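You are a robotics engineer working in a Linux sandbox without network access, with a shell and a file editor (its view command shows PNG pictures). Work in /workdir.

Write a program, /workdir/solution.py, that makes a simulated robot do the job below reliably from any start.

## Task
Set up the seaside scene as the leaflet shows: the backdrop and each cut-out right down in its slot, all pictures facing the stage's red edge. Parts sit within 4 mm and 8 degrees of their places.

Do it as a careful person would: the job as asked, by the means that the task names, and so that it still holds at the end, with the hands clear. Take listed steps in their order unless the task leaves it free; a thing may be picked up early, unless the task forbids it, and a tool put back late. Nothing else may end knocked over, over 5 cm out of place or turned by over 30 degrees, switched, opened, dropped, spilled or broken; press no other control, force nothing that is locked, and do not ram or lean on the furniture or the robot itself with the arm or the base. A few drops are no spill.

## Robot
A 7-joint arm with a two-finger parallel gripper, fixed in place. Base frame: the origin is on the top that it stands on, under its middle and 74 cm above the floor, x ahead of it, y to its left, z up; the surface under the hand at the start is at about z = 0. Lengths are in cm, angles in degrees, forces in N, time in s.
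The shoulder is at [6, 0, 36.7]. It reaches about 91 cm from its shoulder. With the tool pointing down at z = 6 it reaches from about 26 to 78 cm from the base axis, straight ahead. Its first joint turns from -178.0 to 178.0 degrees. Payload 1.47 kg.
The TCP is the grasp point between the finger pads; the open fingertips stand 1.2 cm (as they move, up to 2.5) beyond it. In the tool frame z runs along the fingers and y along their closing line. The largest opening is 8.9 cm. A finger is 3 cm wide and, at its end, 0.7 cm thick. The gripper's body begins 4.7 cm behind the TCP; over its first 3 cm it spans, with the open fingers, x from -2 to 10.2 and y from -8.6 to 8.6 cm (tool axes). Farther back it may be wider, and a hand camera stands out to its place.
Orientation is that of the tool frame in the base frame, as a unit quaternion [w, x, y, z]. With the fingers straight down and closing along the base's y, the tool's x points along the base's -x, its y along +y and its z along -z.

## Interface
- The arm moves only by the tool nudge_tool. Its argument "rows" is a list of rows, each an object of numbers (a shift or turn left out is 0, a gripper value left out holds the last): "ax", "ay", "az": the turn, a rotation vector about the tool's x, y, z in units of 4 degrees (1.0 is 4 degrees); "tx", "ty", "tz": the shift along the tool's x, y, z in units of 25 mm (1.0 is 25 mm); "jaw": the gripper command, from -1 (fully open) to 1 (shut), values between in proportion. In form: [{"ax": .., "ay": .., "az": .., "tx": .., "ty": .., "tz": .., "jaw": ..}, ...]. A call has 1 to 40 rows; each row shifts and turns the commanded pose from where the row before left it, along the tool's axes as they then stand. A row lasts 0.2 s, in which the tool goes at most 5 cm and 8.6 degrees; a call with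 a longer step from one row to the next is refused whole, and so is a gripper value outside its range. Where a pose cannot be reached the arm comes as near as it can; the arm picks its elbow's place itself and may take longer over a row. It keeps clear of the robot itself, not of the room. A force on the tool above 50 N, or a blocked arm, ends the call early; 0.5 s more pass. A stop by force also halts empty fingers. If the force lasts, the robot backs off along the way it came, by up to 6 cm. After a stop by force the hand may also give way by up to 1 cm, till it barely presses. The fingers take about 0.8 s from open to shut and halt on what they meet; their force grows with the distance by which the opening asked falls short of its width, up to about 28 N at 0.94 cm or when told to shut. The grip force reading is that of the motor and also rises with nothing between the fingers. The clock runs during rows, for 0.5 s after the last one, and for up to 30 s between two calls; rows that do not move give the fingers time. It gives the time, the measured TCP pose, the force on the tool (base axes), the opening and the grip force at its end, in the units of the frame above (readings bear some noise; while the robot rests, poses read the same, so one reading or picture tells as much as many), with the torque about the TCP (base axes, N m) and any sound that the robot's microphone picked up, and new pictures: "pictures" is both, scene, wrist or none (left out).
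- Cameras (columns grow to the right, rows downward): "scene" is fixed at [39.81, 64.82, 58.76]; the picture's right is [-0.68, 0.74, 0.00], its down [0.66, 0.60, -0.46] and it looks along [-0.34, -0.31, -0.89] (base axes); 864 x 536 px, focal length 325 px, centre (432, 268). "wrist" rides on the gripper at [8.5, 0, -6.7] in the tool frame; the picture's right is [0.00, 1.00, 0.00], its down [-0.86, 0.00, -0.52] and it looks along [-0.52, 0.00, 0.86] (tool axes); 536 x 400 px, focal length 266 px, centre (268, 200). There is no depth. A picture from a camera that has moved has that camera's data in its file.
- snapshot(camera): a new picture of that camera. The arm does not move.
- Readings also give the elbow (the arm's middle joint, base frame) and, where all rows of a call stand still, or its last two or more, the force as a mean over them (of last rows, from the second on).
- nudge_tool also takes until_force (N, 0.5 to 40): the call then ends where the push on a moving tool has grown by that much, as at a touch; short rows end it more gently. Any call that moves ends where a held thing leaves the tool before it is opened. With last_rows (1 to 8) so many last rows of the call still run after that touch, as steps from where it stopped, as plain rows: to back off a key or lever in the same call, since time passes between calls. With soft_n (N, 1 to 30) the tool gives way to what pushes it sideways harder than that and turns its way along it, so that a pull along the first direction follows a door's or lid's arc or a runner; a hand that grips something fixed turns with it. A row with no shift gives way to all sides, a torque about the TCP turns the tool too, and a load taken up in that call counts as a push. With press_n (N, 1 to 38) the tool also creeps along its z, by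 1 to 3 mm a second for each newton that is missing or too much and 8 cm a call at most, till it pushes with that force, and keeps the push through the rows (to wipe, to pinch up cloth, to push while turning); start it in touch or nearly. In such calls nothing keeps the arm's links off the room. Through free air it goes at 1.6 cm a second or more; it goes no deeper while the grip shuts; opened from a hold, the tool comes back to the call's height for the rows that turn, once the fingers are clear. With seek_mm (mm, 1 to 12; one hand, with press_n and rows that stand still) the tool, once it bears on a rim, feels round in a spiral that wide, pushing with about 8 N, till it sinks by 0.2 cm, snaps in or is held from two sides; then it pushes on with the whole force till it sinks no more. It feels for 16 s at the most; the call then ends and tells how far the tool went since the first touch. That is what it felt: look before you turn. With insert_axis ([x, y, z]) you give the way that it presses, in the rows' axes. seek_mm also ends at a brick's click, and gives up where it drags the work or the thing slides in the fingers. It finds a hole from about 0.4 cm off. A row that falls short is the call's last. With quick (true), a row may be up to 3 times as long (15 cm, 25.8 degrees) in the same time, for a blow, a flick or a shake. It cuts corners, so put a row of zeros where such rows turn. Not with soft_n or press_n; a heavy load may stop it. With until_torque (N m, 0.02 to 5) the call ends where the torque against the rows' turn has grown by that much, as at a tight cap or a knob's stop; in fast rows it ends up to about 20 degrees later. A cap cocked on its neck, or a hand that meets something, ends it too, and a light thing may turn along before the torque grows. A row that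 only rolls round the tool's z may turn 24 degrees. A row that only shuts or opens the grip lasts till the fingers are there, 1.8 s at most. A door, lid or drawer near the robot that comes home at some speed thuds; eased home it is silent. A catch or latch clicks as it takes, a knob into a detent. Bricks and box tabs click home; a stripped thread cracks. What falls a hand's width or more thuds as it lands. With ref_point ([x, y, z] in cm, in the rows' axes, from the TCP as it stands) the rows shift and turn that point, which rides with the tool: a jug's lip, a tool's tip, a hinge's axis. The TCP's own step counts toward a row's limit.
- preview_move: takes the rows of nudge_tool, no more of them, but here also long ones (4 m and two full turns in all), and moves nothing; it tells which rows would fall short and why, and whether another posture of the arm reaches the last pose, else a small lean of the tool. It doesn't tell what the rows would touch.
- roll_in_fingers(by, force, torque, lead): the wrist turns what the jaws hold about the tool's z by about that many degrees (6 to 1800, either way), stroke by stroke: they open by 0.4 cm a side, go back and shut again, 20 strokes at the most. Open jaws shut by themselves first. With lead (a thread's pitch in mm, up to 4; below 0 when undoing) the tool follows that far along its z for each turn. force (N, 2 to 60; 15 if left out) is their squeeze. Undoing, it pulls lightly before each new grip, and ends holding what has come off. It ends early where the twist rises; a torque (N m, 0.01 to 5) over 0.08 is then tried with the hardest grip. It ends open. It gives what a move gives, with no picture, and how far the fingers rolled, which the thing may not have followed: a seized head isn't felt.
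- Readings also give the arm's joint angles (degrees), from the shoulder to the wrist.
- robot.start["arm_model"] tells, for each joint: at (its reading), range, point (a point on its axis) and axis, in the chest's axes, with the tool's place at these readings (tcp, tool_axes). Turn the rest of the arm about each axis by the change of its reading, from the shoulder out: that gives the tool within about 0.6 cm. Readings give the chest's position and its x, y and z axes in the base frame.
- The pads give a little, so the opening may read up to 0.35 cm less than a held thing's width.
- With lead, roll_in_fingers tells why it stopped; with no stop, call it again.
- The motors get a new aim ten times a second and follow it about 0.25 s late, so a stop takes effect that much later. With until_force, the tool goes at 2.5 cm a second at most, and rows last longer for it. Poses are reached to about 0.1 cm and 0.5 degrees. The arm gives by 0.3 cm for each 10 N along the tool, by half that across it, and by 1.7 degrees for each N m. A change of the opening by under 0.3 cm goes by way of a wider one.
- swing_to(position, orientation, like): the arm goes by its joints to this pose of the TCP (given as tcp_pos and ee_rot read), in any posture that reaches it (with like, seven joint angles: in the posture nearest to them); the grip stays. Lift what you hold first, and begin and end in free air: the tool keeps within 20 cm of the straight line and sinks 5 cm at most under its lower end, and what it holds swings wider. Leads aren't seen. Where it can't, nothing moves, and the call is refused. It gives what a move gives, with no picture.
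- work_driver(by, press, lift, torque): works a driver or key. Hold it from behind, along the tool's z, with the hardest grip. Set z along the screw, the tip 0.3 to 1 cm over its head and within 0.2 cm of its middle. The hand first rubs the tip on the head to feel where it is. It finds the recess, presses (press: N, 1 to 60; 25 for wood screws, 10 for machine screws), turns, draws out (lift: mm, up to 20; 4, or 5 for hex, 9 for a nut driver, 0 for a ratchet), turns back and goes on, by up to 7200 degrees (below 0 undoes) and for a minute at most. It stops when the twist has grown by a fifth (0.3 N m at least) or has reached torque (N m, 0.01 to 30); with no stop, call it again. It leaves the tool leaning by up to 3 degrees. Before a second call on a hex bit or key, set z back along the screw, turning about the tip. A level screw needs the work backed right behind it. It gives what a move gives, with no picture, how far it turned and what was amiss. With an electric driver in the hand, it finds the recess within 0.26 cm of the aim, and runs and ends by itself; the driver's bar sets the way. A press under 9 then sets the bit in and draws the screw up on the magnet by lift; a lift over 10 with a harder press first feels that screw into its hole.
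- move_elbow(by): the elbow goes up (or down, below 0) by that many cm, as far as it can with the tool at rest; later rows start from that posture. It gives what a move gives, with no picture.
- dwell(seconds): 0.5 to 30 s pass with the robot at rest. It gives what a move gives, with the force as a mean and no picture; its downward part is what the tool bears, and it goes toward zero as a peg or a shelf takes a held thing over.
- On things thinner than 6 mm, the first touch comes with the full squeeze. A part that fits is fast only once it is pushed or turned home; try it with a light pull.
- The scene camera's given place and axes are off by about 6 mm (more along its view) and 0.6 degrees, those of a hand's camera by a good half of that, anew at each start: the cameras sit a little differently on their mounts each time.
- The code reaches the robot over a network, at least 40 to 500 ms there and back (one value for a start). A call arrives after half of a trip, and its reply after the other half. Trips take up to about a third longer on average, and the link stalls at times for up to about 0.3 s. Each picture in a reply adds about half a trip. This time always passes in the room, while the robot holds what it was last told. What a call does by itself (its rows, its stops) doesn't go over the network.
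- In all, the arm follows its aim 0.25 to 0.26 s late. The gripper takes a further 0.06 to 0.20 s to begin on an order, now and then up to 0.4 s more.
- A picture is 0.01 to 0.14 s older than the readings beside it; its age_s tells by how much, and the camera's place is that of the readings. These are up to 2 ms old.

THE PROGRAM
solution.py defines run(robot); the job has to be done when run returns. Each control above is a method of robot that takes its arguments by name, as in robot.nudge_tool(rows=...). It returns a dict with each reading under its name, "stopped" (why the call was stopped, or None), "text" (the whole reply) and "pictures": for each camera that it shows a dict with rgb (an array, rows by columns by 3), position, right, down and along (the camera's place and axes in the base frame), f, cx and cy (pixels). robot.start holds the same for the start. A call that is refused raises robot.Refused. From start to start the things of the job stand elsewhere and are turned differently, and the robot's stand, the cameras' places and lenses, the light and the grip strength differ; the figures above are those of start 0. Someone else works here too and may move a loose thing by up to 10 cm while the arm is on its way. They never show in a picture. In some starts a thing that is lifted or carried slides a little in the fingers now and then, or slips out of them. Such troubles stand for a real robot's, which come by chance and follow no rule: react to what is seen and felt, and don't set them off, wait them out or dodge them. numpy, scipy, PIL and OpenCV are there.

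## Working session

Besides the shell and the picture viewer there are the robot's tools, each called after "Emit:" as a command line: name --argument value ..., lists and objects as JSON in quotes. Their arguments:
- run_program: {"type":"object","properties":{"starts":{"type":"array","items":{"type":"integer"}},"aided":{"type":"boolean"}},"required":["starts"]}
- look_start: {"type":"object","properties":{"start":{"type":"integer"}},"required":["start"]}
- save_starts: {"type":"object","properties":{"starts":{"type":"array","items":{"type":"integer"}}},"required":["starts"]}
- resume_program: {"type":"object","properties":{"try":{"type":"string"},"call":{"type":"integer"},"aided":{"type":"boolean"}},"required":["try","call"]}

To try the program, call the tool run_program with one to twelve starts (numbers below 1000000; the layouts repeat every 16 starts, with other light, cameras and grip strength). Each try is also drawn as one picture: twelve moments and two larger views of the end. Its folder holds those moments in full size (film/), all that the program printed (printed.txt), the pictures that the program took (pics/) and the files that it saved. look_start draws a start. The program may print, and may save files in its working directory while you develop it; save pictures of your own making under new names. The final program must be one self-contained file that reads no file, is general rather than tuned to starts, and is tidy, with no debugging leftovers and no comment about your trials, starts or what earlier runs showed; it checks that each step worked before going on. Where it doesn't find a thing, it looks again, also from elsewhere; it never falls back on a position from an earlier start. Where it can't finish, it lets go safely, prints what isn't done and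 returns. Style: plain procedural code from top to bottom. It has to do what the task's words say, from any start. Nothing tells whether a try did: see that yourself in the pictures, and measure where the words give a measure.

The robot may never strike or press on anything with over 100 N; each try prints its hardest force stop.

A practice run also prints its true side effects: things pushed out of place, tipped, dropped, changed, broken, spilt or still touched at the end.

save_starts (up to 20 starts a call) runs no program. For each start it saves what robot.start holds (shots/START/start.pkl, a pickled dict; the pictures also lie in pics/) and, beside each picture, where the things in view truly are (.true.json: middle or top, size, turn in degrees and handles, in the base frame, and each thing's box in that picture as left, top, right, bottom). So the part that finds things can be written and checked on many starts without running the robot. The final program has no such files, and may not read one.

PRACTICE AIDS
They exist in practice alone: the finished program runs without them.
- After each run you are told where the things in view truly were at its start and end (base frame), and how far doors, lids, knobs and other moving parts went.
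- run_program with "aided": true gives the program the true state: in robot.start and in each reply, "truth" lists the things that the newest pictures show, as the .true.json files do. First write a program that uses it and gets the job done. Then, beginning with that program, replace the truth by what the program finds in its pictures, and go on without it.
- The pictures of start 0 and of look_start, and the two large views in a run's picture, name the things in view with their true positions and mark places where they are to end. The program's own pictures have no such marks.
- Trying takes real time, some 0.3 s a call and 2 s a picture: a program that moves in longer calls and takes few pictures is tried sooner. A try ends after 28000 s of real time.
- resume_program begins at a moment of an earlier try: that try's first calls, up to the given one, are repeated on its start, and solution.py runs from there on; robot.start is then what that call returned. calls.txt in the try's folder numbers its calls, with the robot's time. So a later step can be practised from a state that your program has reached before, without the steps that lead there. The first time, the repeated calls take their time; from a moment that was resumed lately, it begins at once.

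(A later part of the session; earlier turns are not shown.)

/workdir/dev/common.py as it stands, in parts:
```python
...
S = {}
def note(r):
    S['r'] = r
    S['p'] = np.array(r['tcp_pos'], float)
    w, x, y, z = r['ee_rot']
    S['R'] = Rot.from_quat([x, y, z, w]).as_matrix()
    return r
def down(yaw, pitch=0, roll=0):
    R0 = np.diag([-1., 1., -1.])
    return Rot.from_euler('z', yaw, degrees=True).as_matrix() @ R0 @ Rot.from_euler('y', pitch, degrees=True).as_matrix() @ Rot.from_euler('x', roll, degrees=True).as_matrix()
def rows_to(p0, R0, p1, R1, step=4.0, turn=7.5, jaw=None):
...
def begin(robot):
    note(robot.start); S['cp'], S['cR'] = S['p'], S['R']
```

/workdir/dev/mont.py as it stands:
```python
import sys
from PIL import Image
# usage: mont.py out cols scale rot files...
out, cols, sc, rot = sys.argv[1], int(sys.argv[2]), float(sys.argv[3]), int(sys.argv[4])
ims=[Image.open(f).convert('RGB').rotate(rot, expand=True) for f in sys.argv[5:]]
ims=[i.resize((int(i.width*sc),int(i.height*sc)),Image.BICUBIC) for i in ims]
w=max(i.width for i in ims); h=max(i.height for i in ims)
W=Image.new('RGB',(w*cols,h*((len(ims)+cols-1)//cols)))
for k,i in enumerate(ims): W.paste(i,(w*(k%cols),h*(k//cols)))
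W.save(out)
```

View /workdir/runs/007_start0/film.png

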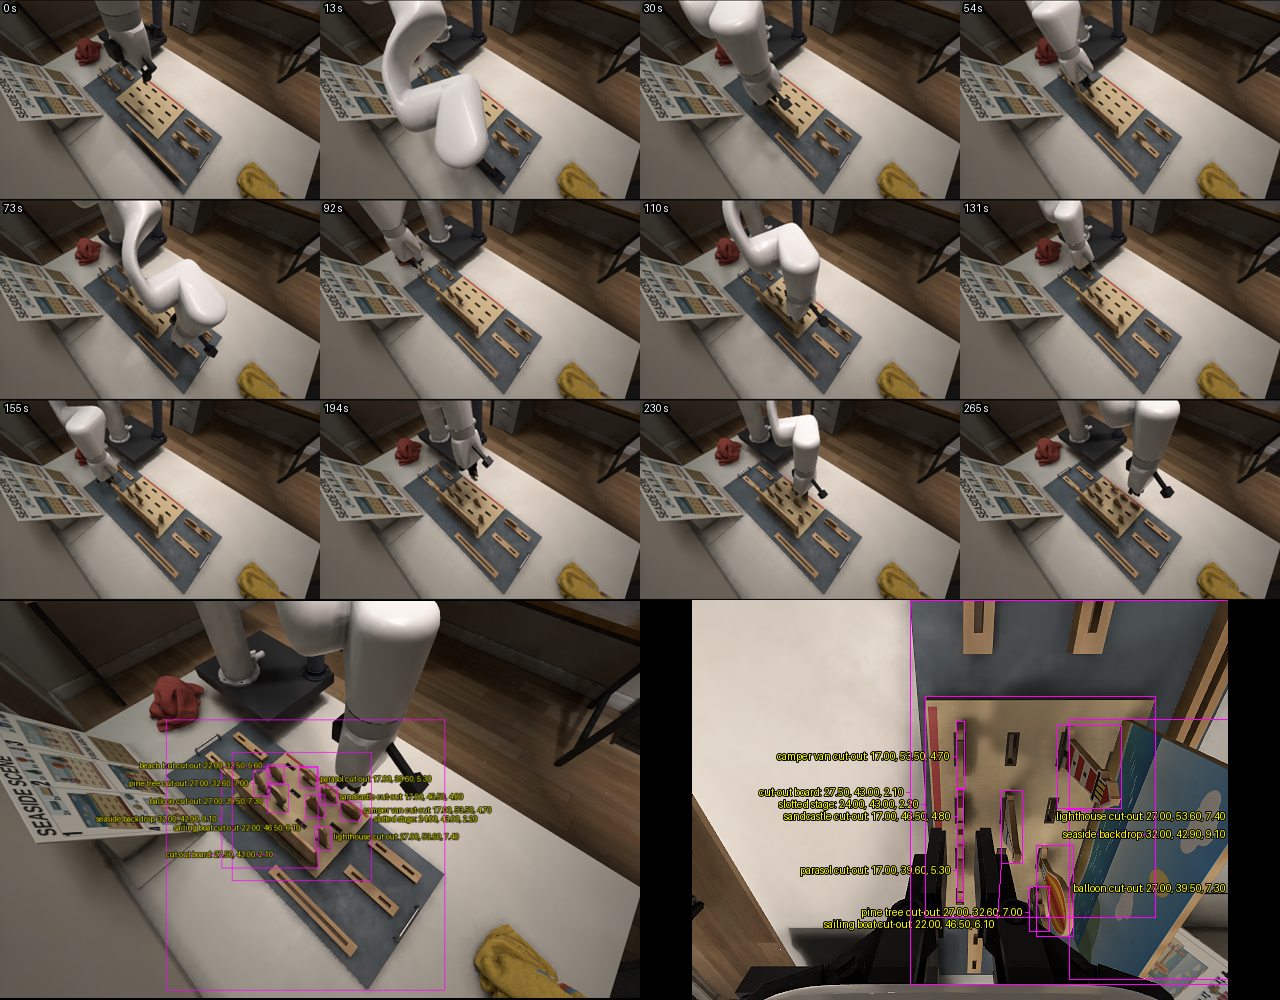

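```bash
cd /workdir; sed -e 's/the force on the tool changed by as much as was asked.*got/FORCE/' runs/007_start0/printed.txt | grep -E '^(fine|over|near|in|==|roll)' | cut -c1-75 | sed -n 1,70p; ls -la --time-style=full-iso runs/007_start0/ | head; ls runs/007_start0/pics/*wrist.png | tr '\n' ' ' | sed 's/runs.007_start0.pics.//g'
```

```text
===== seaside backdrop
roll 0
near     t 8 at [38.97, 61.03, 18.59] err [-0.03  0.03  0.09] [ 0.1  0.2 -0
fine     t 9 at [39.09, 60.92, 18.61] err [ 0.09 -0.08  0.11] [ 0.6 -0.2 -0
fine     t 10 at [38.96, 61.03, 18.47] err [-0.04  0.03 -0.03] [-0.2 -0.2 -
fine     t 11 at [38.9, 60.98, 18.48] err [-0.1  -0.02 -0.02] [ 0.1  0.2 -0
fine     t 14 at [39.07, 61.01, 14.44] err [ 0.07  0.01 -0.06] [-0.3 -0.2 -
fine     t 15 at [39.03, 60.94, 14.57] err [ 0.03 -0.06  0.07] [ 0.1  0.1 -
fine     t 16 at [38.97, 61.01, 14.53] err [-0.03  0.01  0.03] [ 0.  0. -0.
over     t 24 at [31.99, 43.01, 17.32] err [-0.01  0.01  0.02] [ 0.2  0.  -
in       t 26 at [31.99, 43.04, 15.29] err [-0.01  0.04 -0.01] [-0.1 -0.2 -
in2      t 28 at [32.01, 43.02, 15.14] err [0.01 0.02 0.94] [ 0.  -0.2 -0. 
===== pine tree cut-out
roll 10
near     t 35 at [27.6, 72.0, 16.02] err [0.1  0.   0.02] [-0.1 -0.   0.1] 
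fine     t 37 at [27.36, 71.96, 15.9] err [-0.14 -0.04 -0.1 ] [-0.1 -0.   0
fine     t 38 at [27.55, 72.0, 16.05] err [0.05 0.   0.05] [ 0.4  0.  -0.2]
fine     t 38 at [27.55, 71.99, 15.96] err [ 0.05 -0.01 -0.04] [ 0.4  0.  -
fine     t 42 at [27.48, 71.97, 11.87] err [-0.02 -0.03 -0.13] [-0.4  0.  -
fine     t 42 at [27.55, 72.04, 12.1] err [0.05 0.04 0.1 ] [ 0.4  0.  -0.2]
fine     t 43 at [27.52, 71.96, 11.96] err [ 0.02 -0.04 -0.04] [-0.2  0.1  
over     t 53 at [26.98, 32.4, 14.84] err [-0.02 -0.1   0.04] [-0.   0.2  0
fine     t 54 at [27.04, 32.58, 14.84] err [0.04 0.08 0.04] [-0.   0.2  0.3
fine     t 55 at [26.9, 32.48, 14.74] err [-0.1  -0.02 -0.06] [-0.  -0.5 -0
fine     t 56 at [26.99, 32.51, 14.83] err [-0.01  0.01  0.03] [ 0.1  0.2 -
in       t 58 at [27.04, 32.53, 13.73] err [0.04 0.03 0.93] [-0.   0.2  0.3
===== balloon cut-out
roll 0
near     t 64 at [27.47, 64.45, 16.14] err [-0.03 -0.05 -0.16] [-0.2 -0.  -
fine     t 65 at [27.57, 64.52, 16.38] err [0.07 0.02 0.08] [-0.2 -0.  -0.2
fine     t 67 at [27.43, 64.54, 16.28] err [-0.07  0.04 -0.02] [-0.2 -0.  -
fine     t 68 at [27.48, 64.43, 16.28] err [-0.02 -0.07 -0.02] [0.3 0.  0.3
fine     t 71 at [27.53, 64.54, 12.33] err [0.03 0.04 0.03] [ 0.3  0.  -0.2
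fine     t 72 at [27.45, 64.51, 12.31] err [-0.05  0.01  0.01] [-0.3 -0.   
fine     t 73 at [27.51, 64.43, 12.25] err [ 0.01 -0.07 -0.05] [-0.5 -0.  -
over     t 82 at [27.01, 39.63, 15.17] err [0.01 0.13 0.07] [ 0.1  0.1 -0.2
fine     t 82 at [27.01, 39.5, 15.08] err [ 0.01  0.   -0.02] [-0.   0.2  0
in       t 84 at [27.0, 39.47, 14.06] err [ 0.   -0.03  0.96] [-0.1 -0.6 -0
in2      t 86 at [27.01, 39.5, 14.09] err [0.01 0.   2.09] [-0.1 -0.6 -0.2]
===== lighthouse cut-out
roll 0
near     t 91 at [29.6, 14.02, 16.4] err [0.1  0.02 0.1 ] [-0.3 -0.   0.2] 
fine     t 92 at [29.42, 14.0, 16.26] err [-0.08  0.   -0.04] [-0.2 -0.   0
fine     t 93 at [29.49, 13.96, 16.33] err [-0.01 -0.04  0.03] [ 0.3  0.  -
fine     t 94 at [29.55, 14.0, 16.35] err [0.05 0.   0.05] [ 0.3  0.  -0.1]
fine     t 98 at [29.48, 13.99, 12.25] err [-0.02 -0.01 -0.05] [-0.2 -0.3 -
fine     t 99 at [29.56, 13.92, 12.36] err [ 0.06 -0.08  0.06] [0.3 0.  0.3
fine     t 100 at [29.47, 13.99, 12.24] err [-0.03 -0.01 -0.06] [ 0.1  0.4 
over     t 109 at [26.9, 53.38, 15.16] err [-0.1  -0.12  0.06] [-0.2 -0.  -
fine     t 110 at [27.08, 53.47, 15.07] err [ 0.08 -0.03 -0.03] [ 0.4 -0.1 
fine     t 111 at [26.98, 53.62, 15.13] err [-0.02  0.12  0.03] [-0.3 -0.  
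fine     t 113 at [26.84, 53.55, 15.09] err [-0.16  0.05 -0.01] [-0.2 -0.  
in       t 115 at [27.0, 53.51, 13.95] err [0.   0.01 0.85] [ 0.1 -0.1 -0.2
in2      t 117 at [27.03, 53.53, 12.85] err [0.03 0.03 0.85] [-0.1  0.1 -0.
===== beach hut cut-out
roll 0
near     t 124 at [19.53, 21.54, 13.07] err [0.03 0.04 0.07] [-0.2 -0.1 -0.
fine     t 125 at [19.51, 21.48, 12.94] err [ 0.01 -0.02 -0.06] [-0.1 -0.1 
fine     t 126 at [19.49, 21.58, 13.01] err [-0.01  0.08  0.01] [0.1 0.1 0.
fine     t 127 at [19.53, 21.46, 13.03] err [ 0.03 -0.04  0.03] [ 0.1  0.1 
fine     t 130 at [19.55, 21.46, 9.02] err [ 0.05 -0.04  0.02] [-0.2 -0.2 -
fine     t 131 at [19.48, 21.46, 8.93] err [-0.02 -0.04 -0.07] [-0.   0.2  
fine     t 132 at [19.56, 21.52, 9.04] err [0.06 0.02 0.04] [ 0.4 -0.2 -0.3
over     t 139 at [21.94, 32.43, 11.89] err [-0.06 -0.07  0.09] [-0.2 -0.  
fine     t 140 at [22.0, 32.46, 11.77] err [ 0.   -0.04 -0.03] [-0.1  0.1 -
fine     t 141 at [22.0, 32.47, 11.78] err [ 0.   -0.03 -0.02] [-0.2 -0.   
in       t 143 at [21.96, 32.52, 9.88] err [-0.04  0.02  0.08] [ 0.5  0.  -
in2      t 144 at [21.98, 32.53, 9.61] err [-0.02  0.03  0.91] [ 0.5  0.  -
===== sailing boat cut-out
roll 0
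total 1584
drwxr-xr-x 4 agent agent    4096 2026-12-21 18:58:27.854740795 +0000 .
drwxr-xr-x 8 agent agent    4096 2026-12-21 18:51:44.534740795 +0000 ..
-rw-r--r-- 1 agent agent    4367 1970-01-01 00:00:00.000000000 +0000 calls.txt
drwxr-xr-x 2 agent agent    4096 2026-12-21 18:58:27.802740795 +0000 film
-rw-r--r-- 1 agent agent 1547322 1970-01-01 00:00:00.000000000 +0000 film.png
drwxr-xr-x 2 agent agent    4096 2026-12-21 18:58:09.619027350 +0000 pics
-rw-r--r-- 1 agent agent   34004 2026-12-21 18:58:09.634740795 +0000 printed.txt
-rw-r--r-- 1 agent agent    5053 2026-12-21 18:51:44.543218124 +0000 solution.py
000_wrist.png 001_wrist.png 015_wrist.png 016_wrist.png 021_wrist.png 025_wrist.png 026_wrist.png 041_wrist.png 042_wrist.png 051_wrist.png 053_wrist.png 054_wrist.png 068_wrist.png 069_wrist.png 075_wrist.png 079_wrist.png 080_wrist.png 093_wrist.png 094_wrist.png 103_wrist.png 107_wrist.png 108_wrist.png 121_wrist.png 122_wrist.png 129_wrist.png 132_wrist.png 133_wrist.png 144_wrist.png 145_wrist.png 153_wrist.png 156_wrist.png 157_wrist.png 171_wrist.png 172_wrist.png 180_wrist.png 183_wrist.png 184_wrist.png 196_wrist.png 197_wrist.png 205_wrist.png 208_wrist.png 209_wrist.png 221_wrist.png 222_wrist.png 227_wrist.png 230_wrist.png 231_wrist.png 
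```

```bash
cd /workdir; P=runs/007_start0/pics; python3 dev/mont.py pics/a.png 3 1.2 180 $P/021_wrist.png $P/041_wrist.png $P/051_wrist.png $P/075_wrist.png $P/103_wrist.png $P/129_wrist.png $P/153_wrist.png $P/180_wrist.png $P/205_wrist.png
```

```text
(no output)
```

View /workdir/pics/a.png

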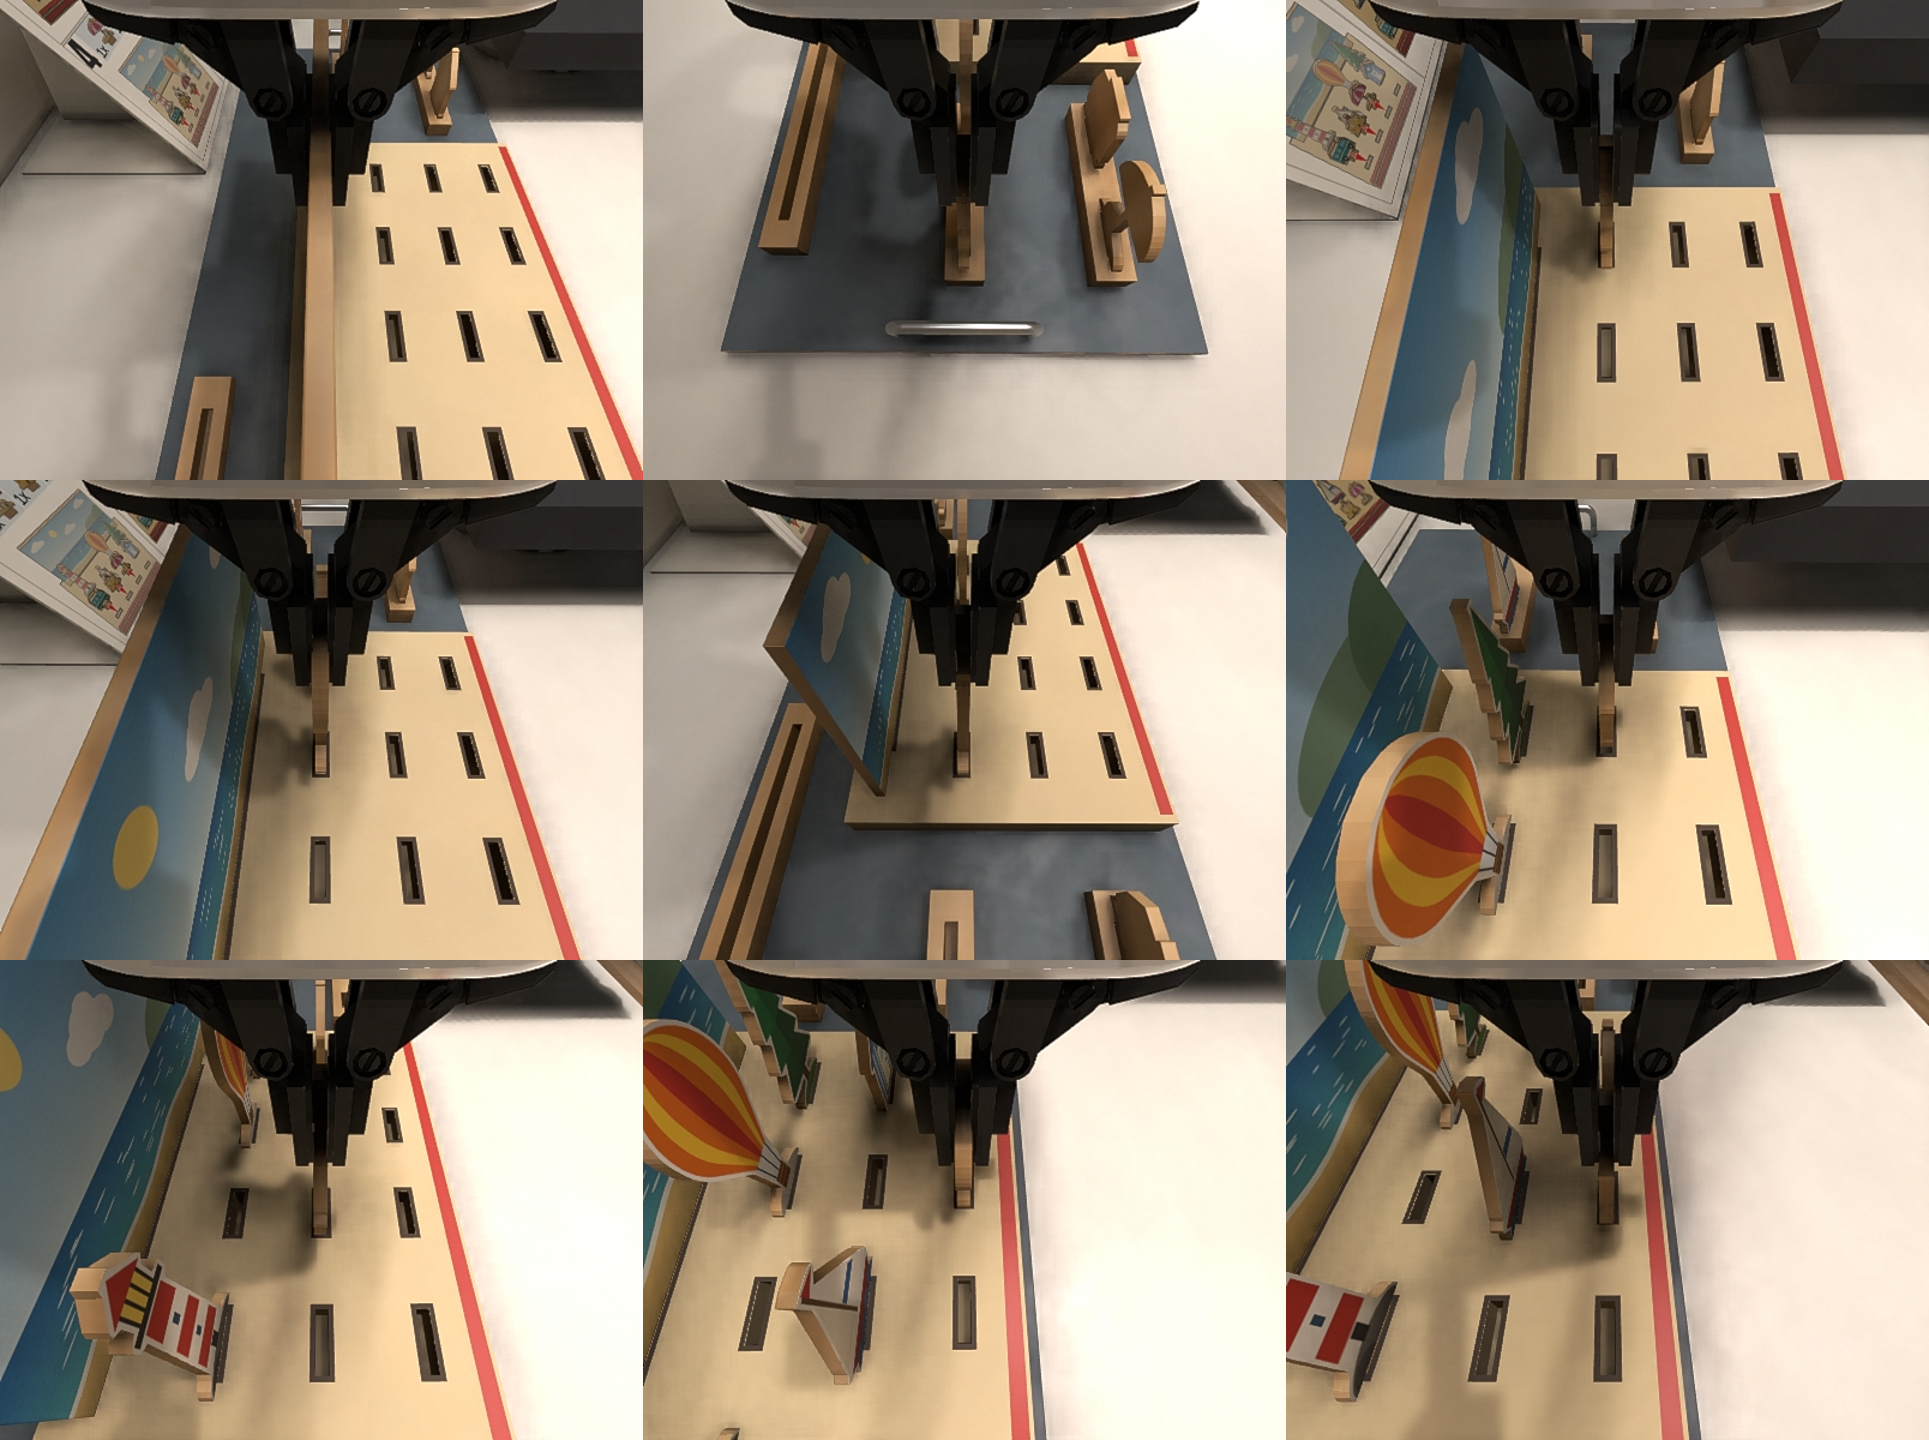

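```bash
cd /workdir; cat > dev/aided2.py <<'EOF'
T = {}
HELD = {}
def truth(r):
    for t in r.get('truth', []):
        n = t['name']
        if n in T and n != HELD.get('name') and 'yaw' in t and (np.linalg.norm(np.array(t['centre']) - T[n]['centre']) > 0.25):
            print('   MOVED', n, T[n]['centre'], T[n]['yaw'], '->', t['centre'], t['yaw'], t['tilt'], 't', r['clock'])
        T[n] = t
def mv(robot, p, R, step=4.0, gap=None, tag='', **kw):
    p = np.array(p, float)
    jaw = None if gap is None else float(np.clip(1 - 2 * gap / 8.9, -1, 1))
    rows = rows_to(S['cp'], S['cR'], p, R, step, jaw=jaw)
    r = note(robot.nudge_tool(rows=rows, **kw))
    if r['stopped']:
        d = p - S['cp']; k = (S['p'] - S['cp']) @ d / max(d @ d, 1e-9)
        S['cp'] = S['cp'] + k * d
        if np.linalg.norm(S['cp'] - S['p']) > 0.4: S['cp'] = S['p']
        S['cR'] = S['R'] if Rot.from_matrix(R.T @ S['cR']).magnitude() > 0.01 else R
    else:
        S['cp'], S['cR'] = p, R
    truth(r)
    extra = ''
    if HELD:
        t = T[HELD['name']]; rel = np.array(t['centre']) - S['p']
        HELD.setdefault('rel', rel)
        extra = f"| d {np.round(rel - HELD['rel'], 2)} yaw {t['yaw']} tilt {t['tilt']} z {t['foot_top_z']}"
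        if np.linalg.norm(rel - HELD['rel']) > 0.2 or t['tilt'] > 1: extra += ' SLID'
    print(f"{tag:6s} t {r['clock']:.1f}", r['tcp_pos'], 'err', np.round(S['p'] - p, 2), 'F', r['contact_force'], 'gap', r['finger_gap'], r['grasp_force'], (r['stopped'] or '')[:60], [v for k, v in r.items() if 'sound' in k or 'hear' in k], extra)
    return r
def grip(robot, gap, **kw):
    r = note(robot.nudge_tool(rows=[{'jaw': float(np.clip(1 - 2 * gap / 8.9, -1, 1))}], **kw)); truth(r)
    return r
PLAN = [('seaside backdrop', 8, 0, 14.0), ('pine tree cut-out', 3, -10.5, 11.7), ('balloon cut-out', 3, -3.5, 12.0), ('lighthouse cut-out', 3, 10.5, 12.0),
        ('beach hut cut-out', -2, -10.5, 8.5), ('sailing boat cut-out', -2, 3.5, 8.7), ('parasol cut-out', -7, -3.5, 7.5), ('sandcastle cut-out', -7, 3.5, 7.3), ('camper van cut-out', -7, 10.5, 6.5)]
def run(robot):
    begin(robot); truth(robot.start)
    mv(robot, [22, 40, 36], down(0), pictures='both')
    print(list(T))
    mv(robot, [26, 40, 26], down(-90), gap=1.6)
    for name, dx, dy, gz in PLAN:
        print('=====', name)
        c = np.array(T[name]['centre'])
        g = np.array([c[0], c[1], gz]); hi = g + [0, 0, 12 if gz < 14 else 6]
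        for roll in (0, 10, -10, 20, -20, -30, -40):
            R = down(-90, roll)
            if robot.preview_move(rows=rows_to(S['p'], S['R'], hi, R, 100, 100) + rows_to(hi, R, g, R, 100, 100))['text'].startswith('every'): break
        else:
            print('no reach'); continue
        mv(robot, hi, R, gap=1.6, tag='above')
        c = np.array(T[name]['centre']); g[:2] = c[:2]; hi[:2] = c[:2]
        mv(robot, g + [0, 0, 4], R, tag='near')
        mv(robot, g, R, step=1, until_force=6, tag='down')
        grip(robot, -1)
        HELD['name'] = name; HELD['rel'] = np.array(T[name]['centre']) - S['p']
        mv(robot, g + [0, 0, 3], R, step=0.7, tag='pull')
        mv(robot, hi, R, tag='lift')
        st = np.array(T['slotted stage']['centre'])
        t = np.array([st[0] + dx, st[1] + dy, gz])
        mv(robot, [t[0], t[1], hi[2]], R, tag='carry')
        rel = np.array(T[name]['centre']) - S['p']
        if S['r']['finger_gap'] < 0.3:
            print('LOST', S['r']['text']); robot.snapshot(camera='wrist'); HELD.clear(); mv(robot, S['cp'], R, gap=1.6); continue
        t[:2] -= rel[:2]; t[2] -= rel[2] - HELD['rel'][2]
        mv(robot, t + [0, 0, 2.8], R, tag='over')
        mv(robot, t + [0, 0, 0.7], R, step=0.3, until_force=10, tag='in')
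        HELD.clear()
        grip(robot, 1.4)
        mv(robot, [t[0], t[1], 20], R, tag='away')
        print('   END', T[name])
EOF
cat dev/common.py dev/aided2.py > solution.py
```

```text
(no output)
```

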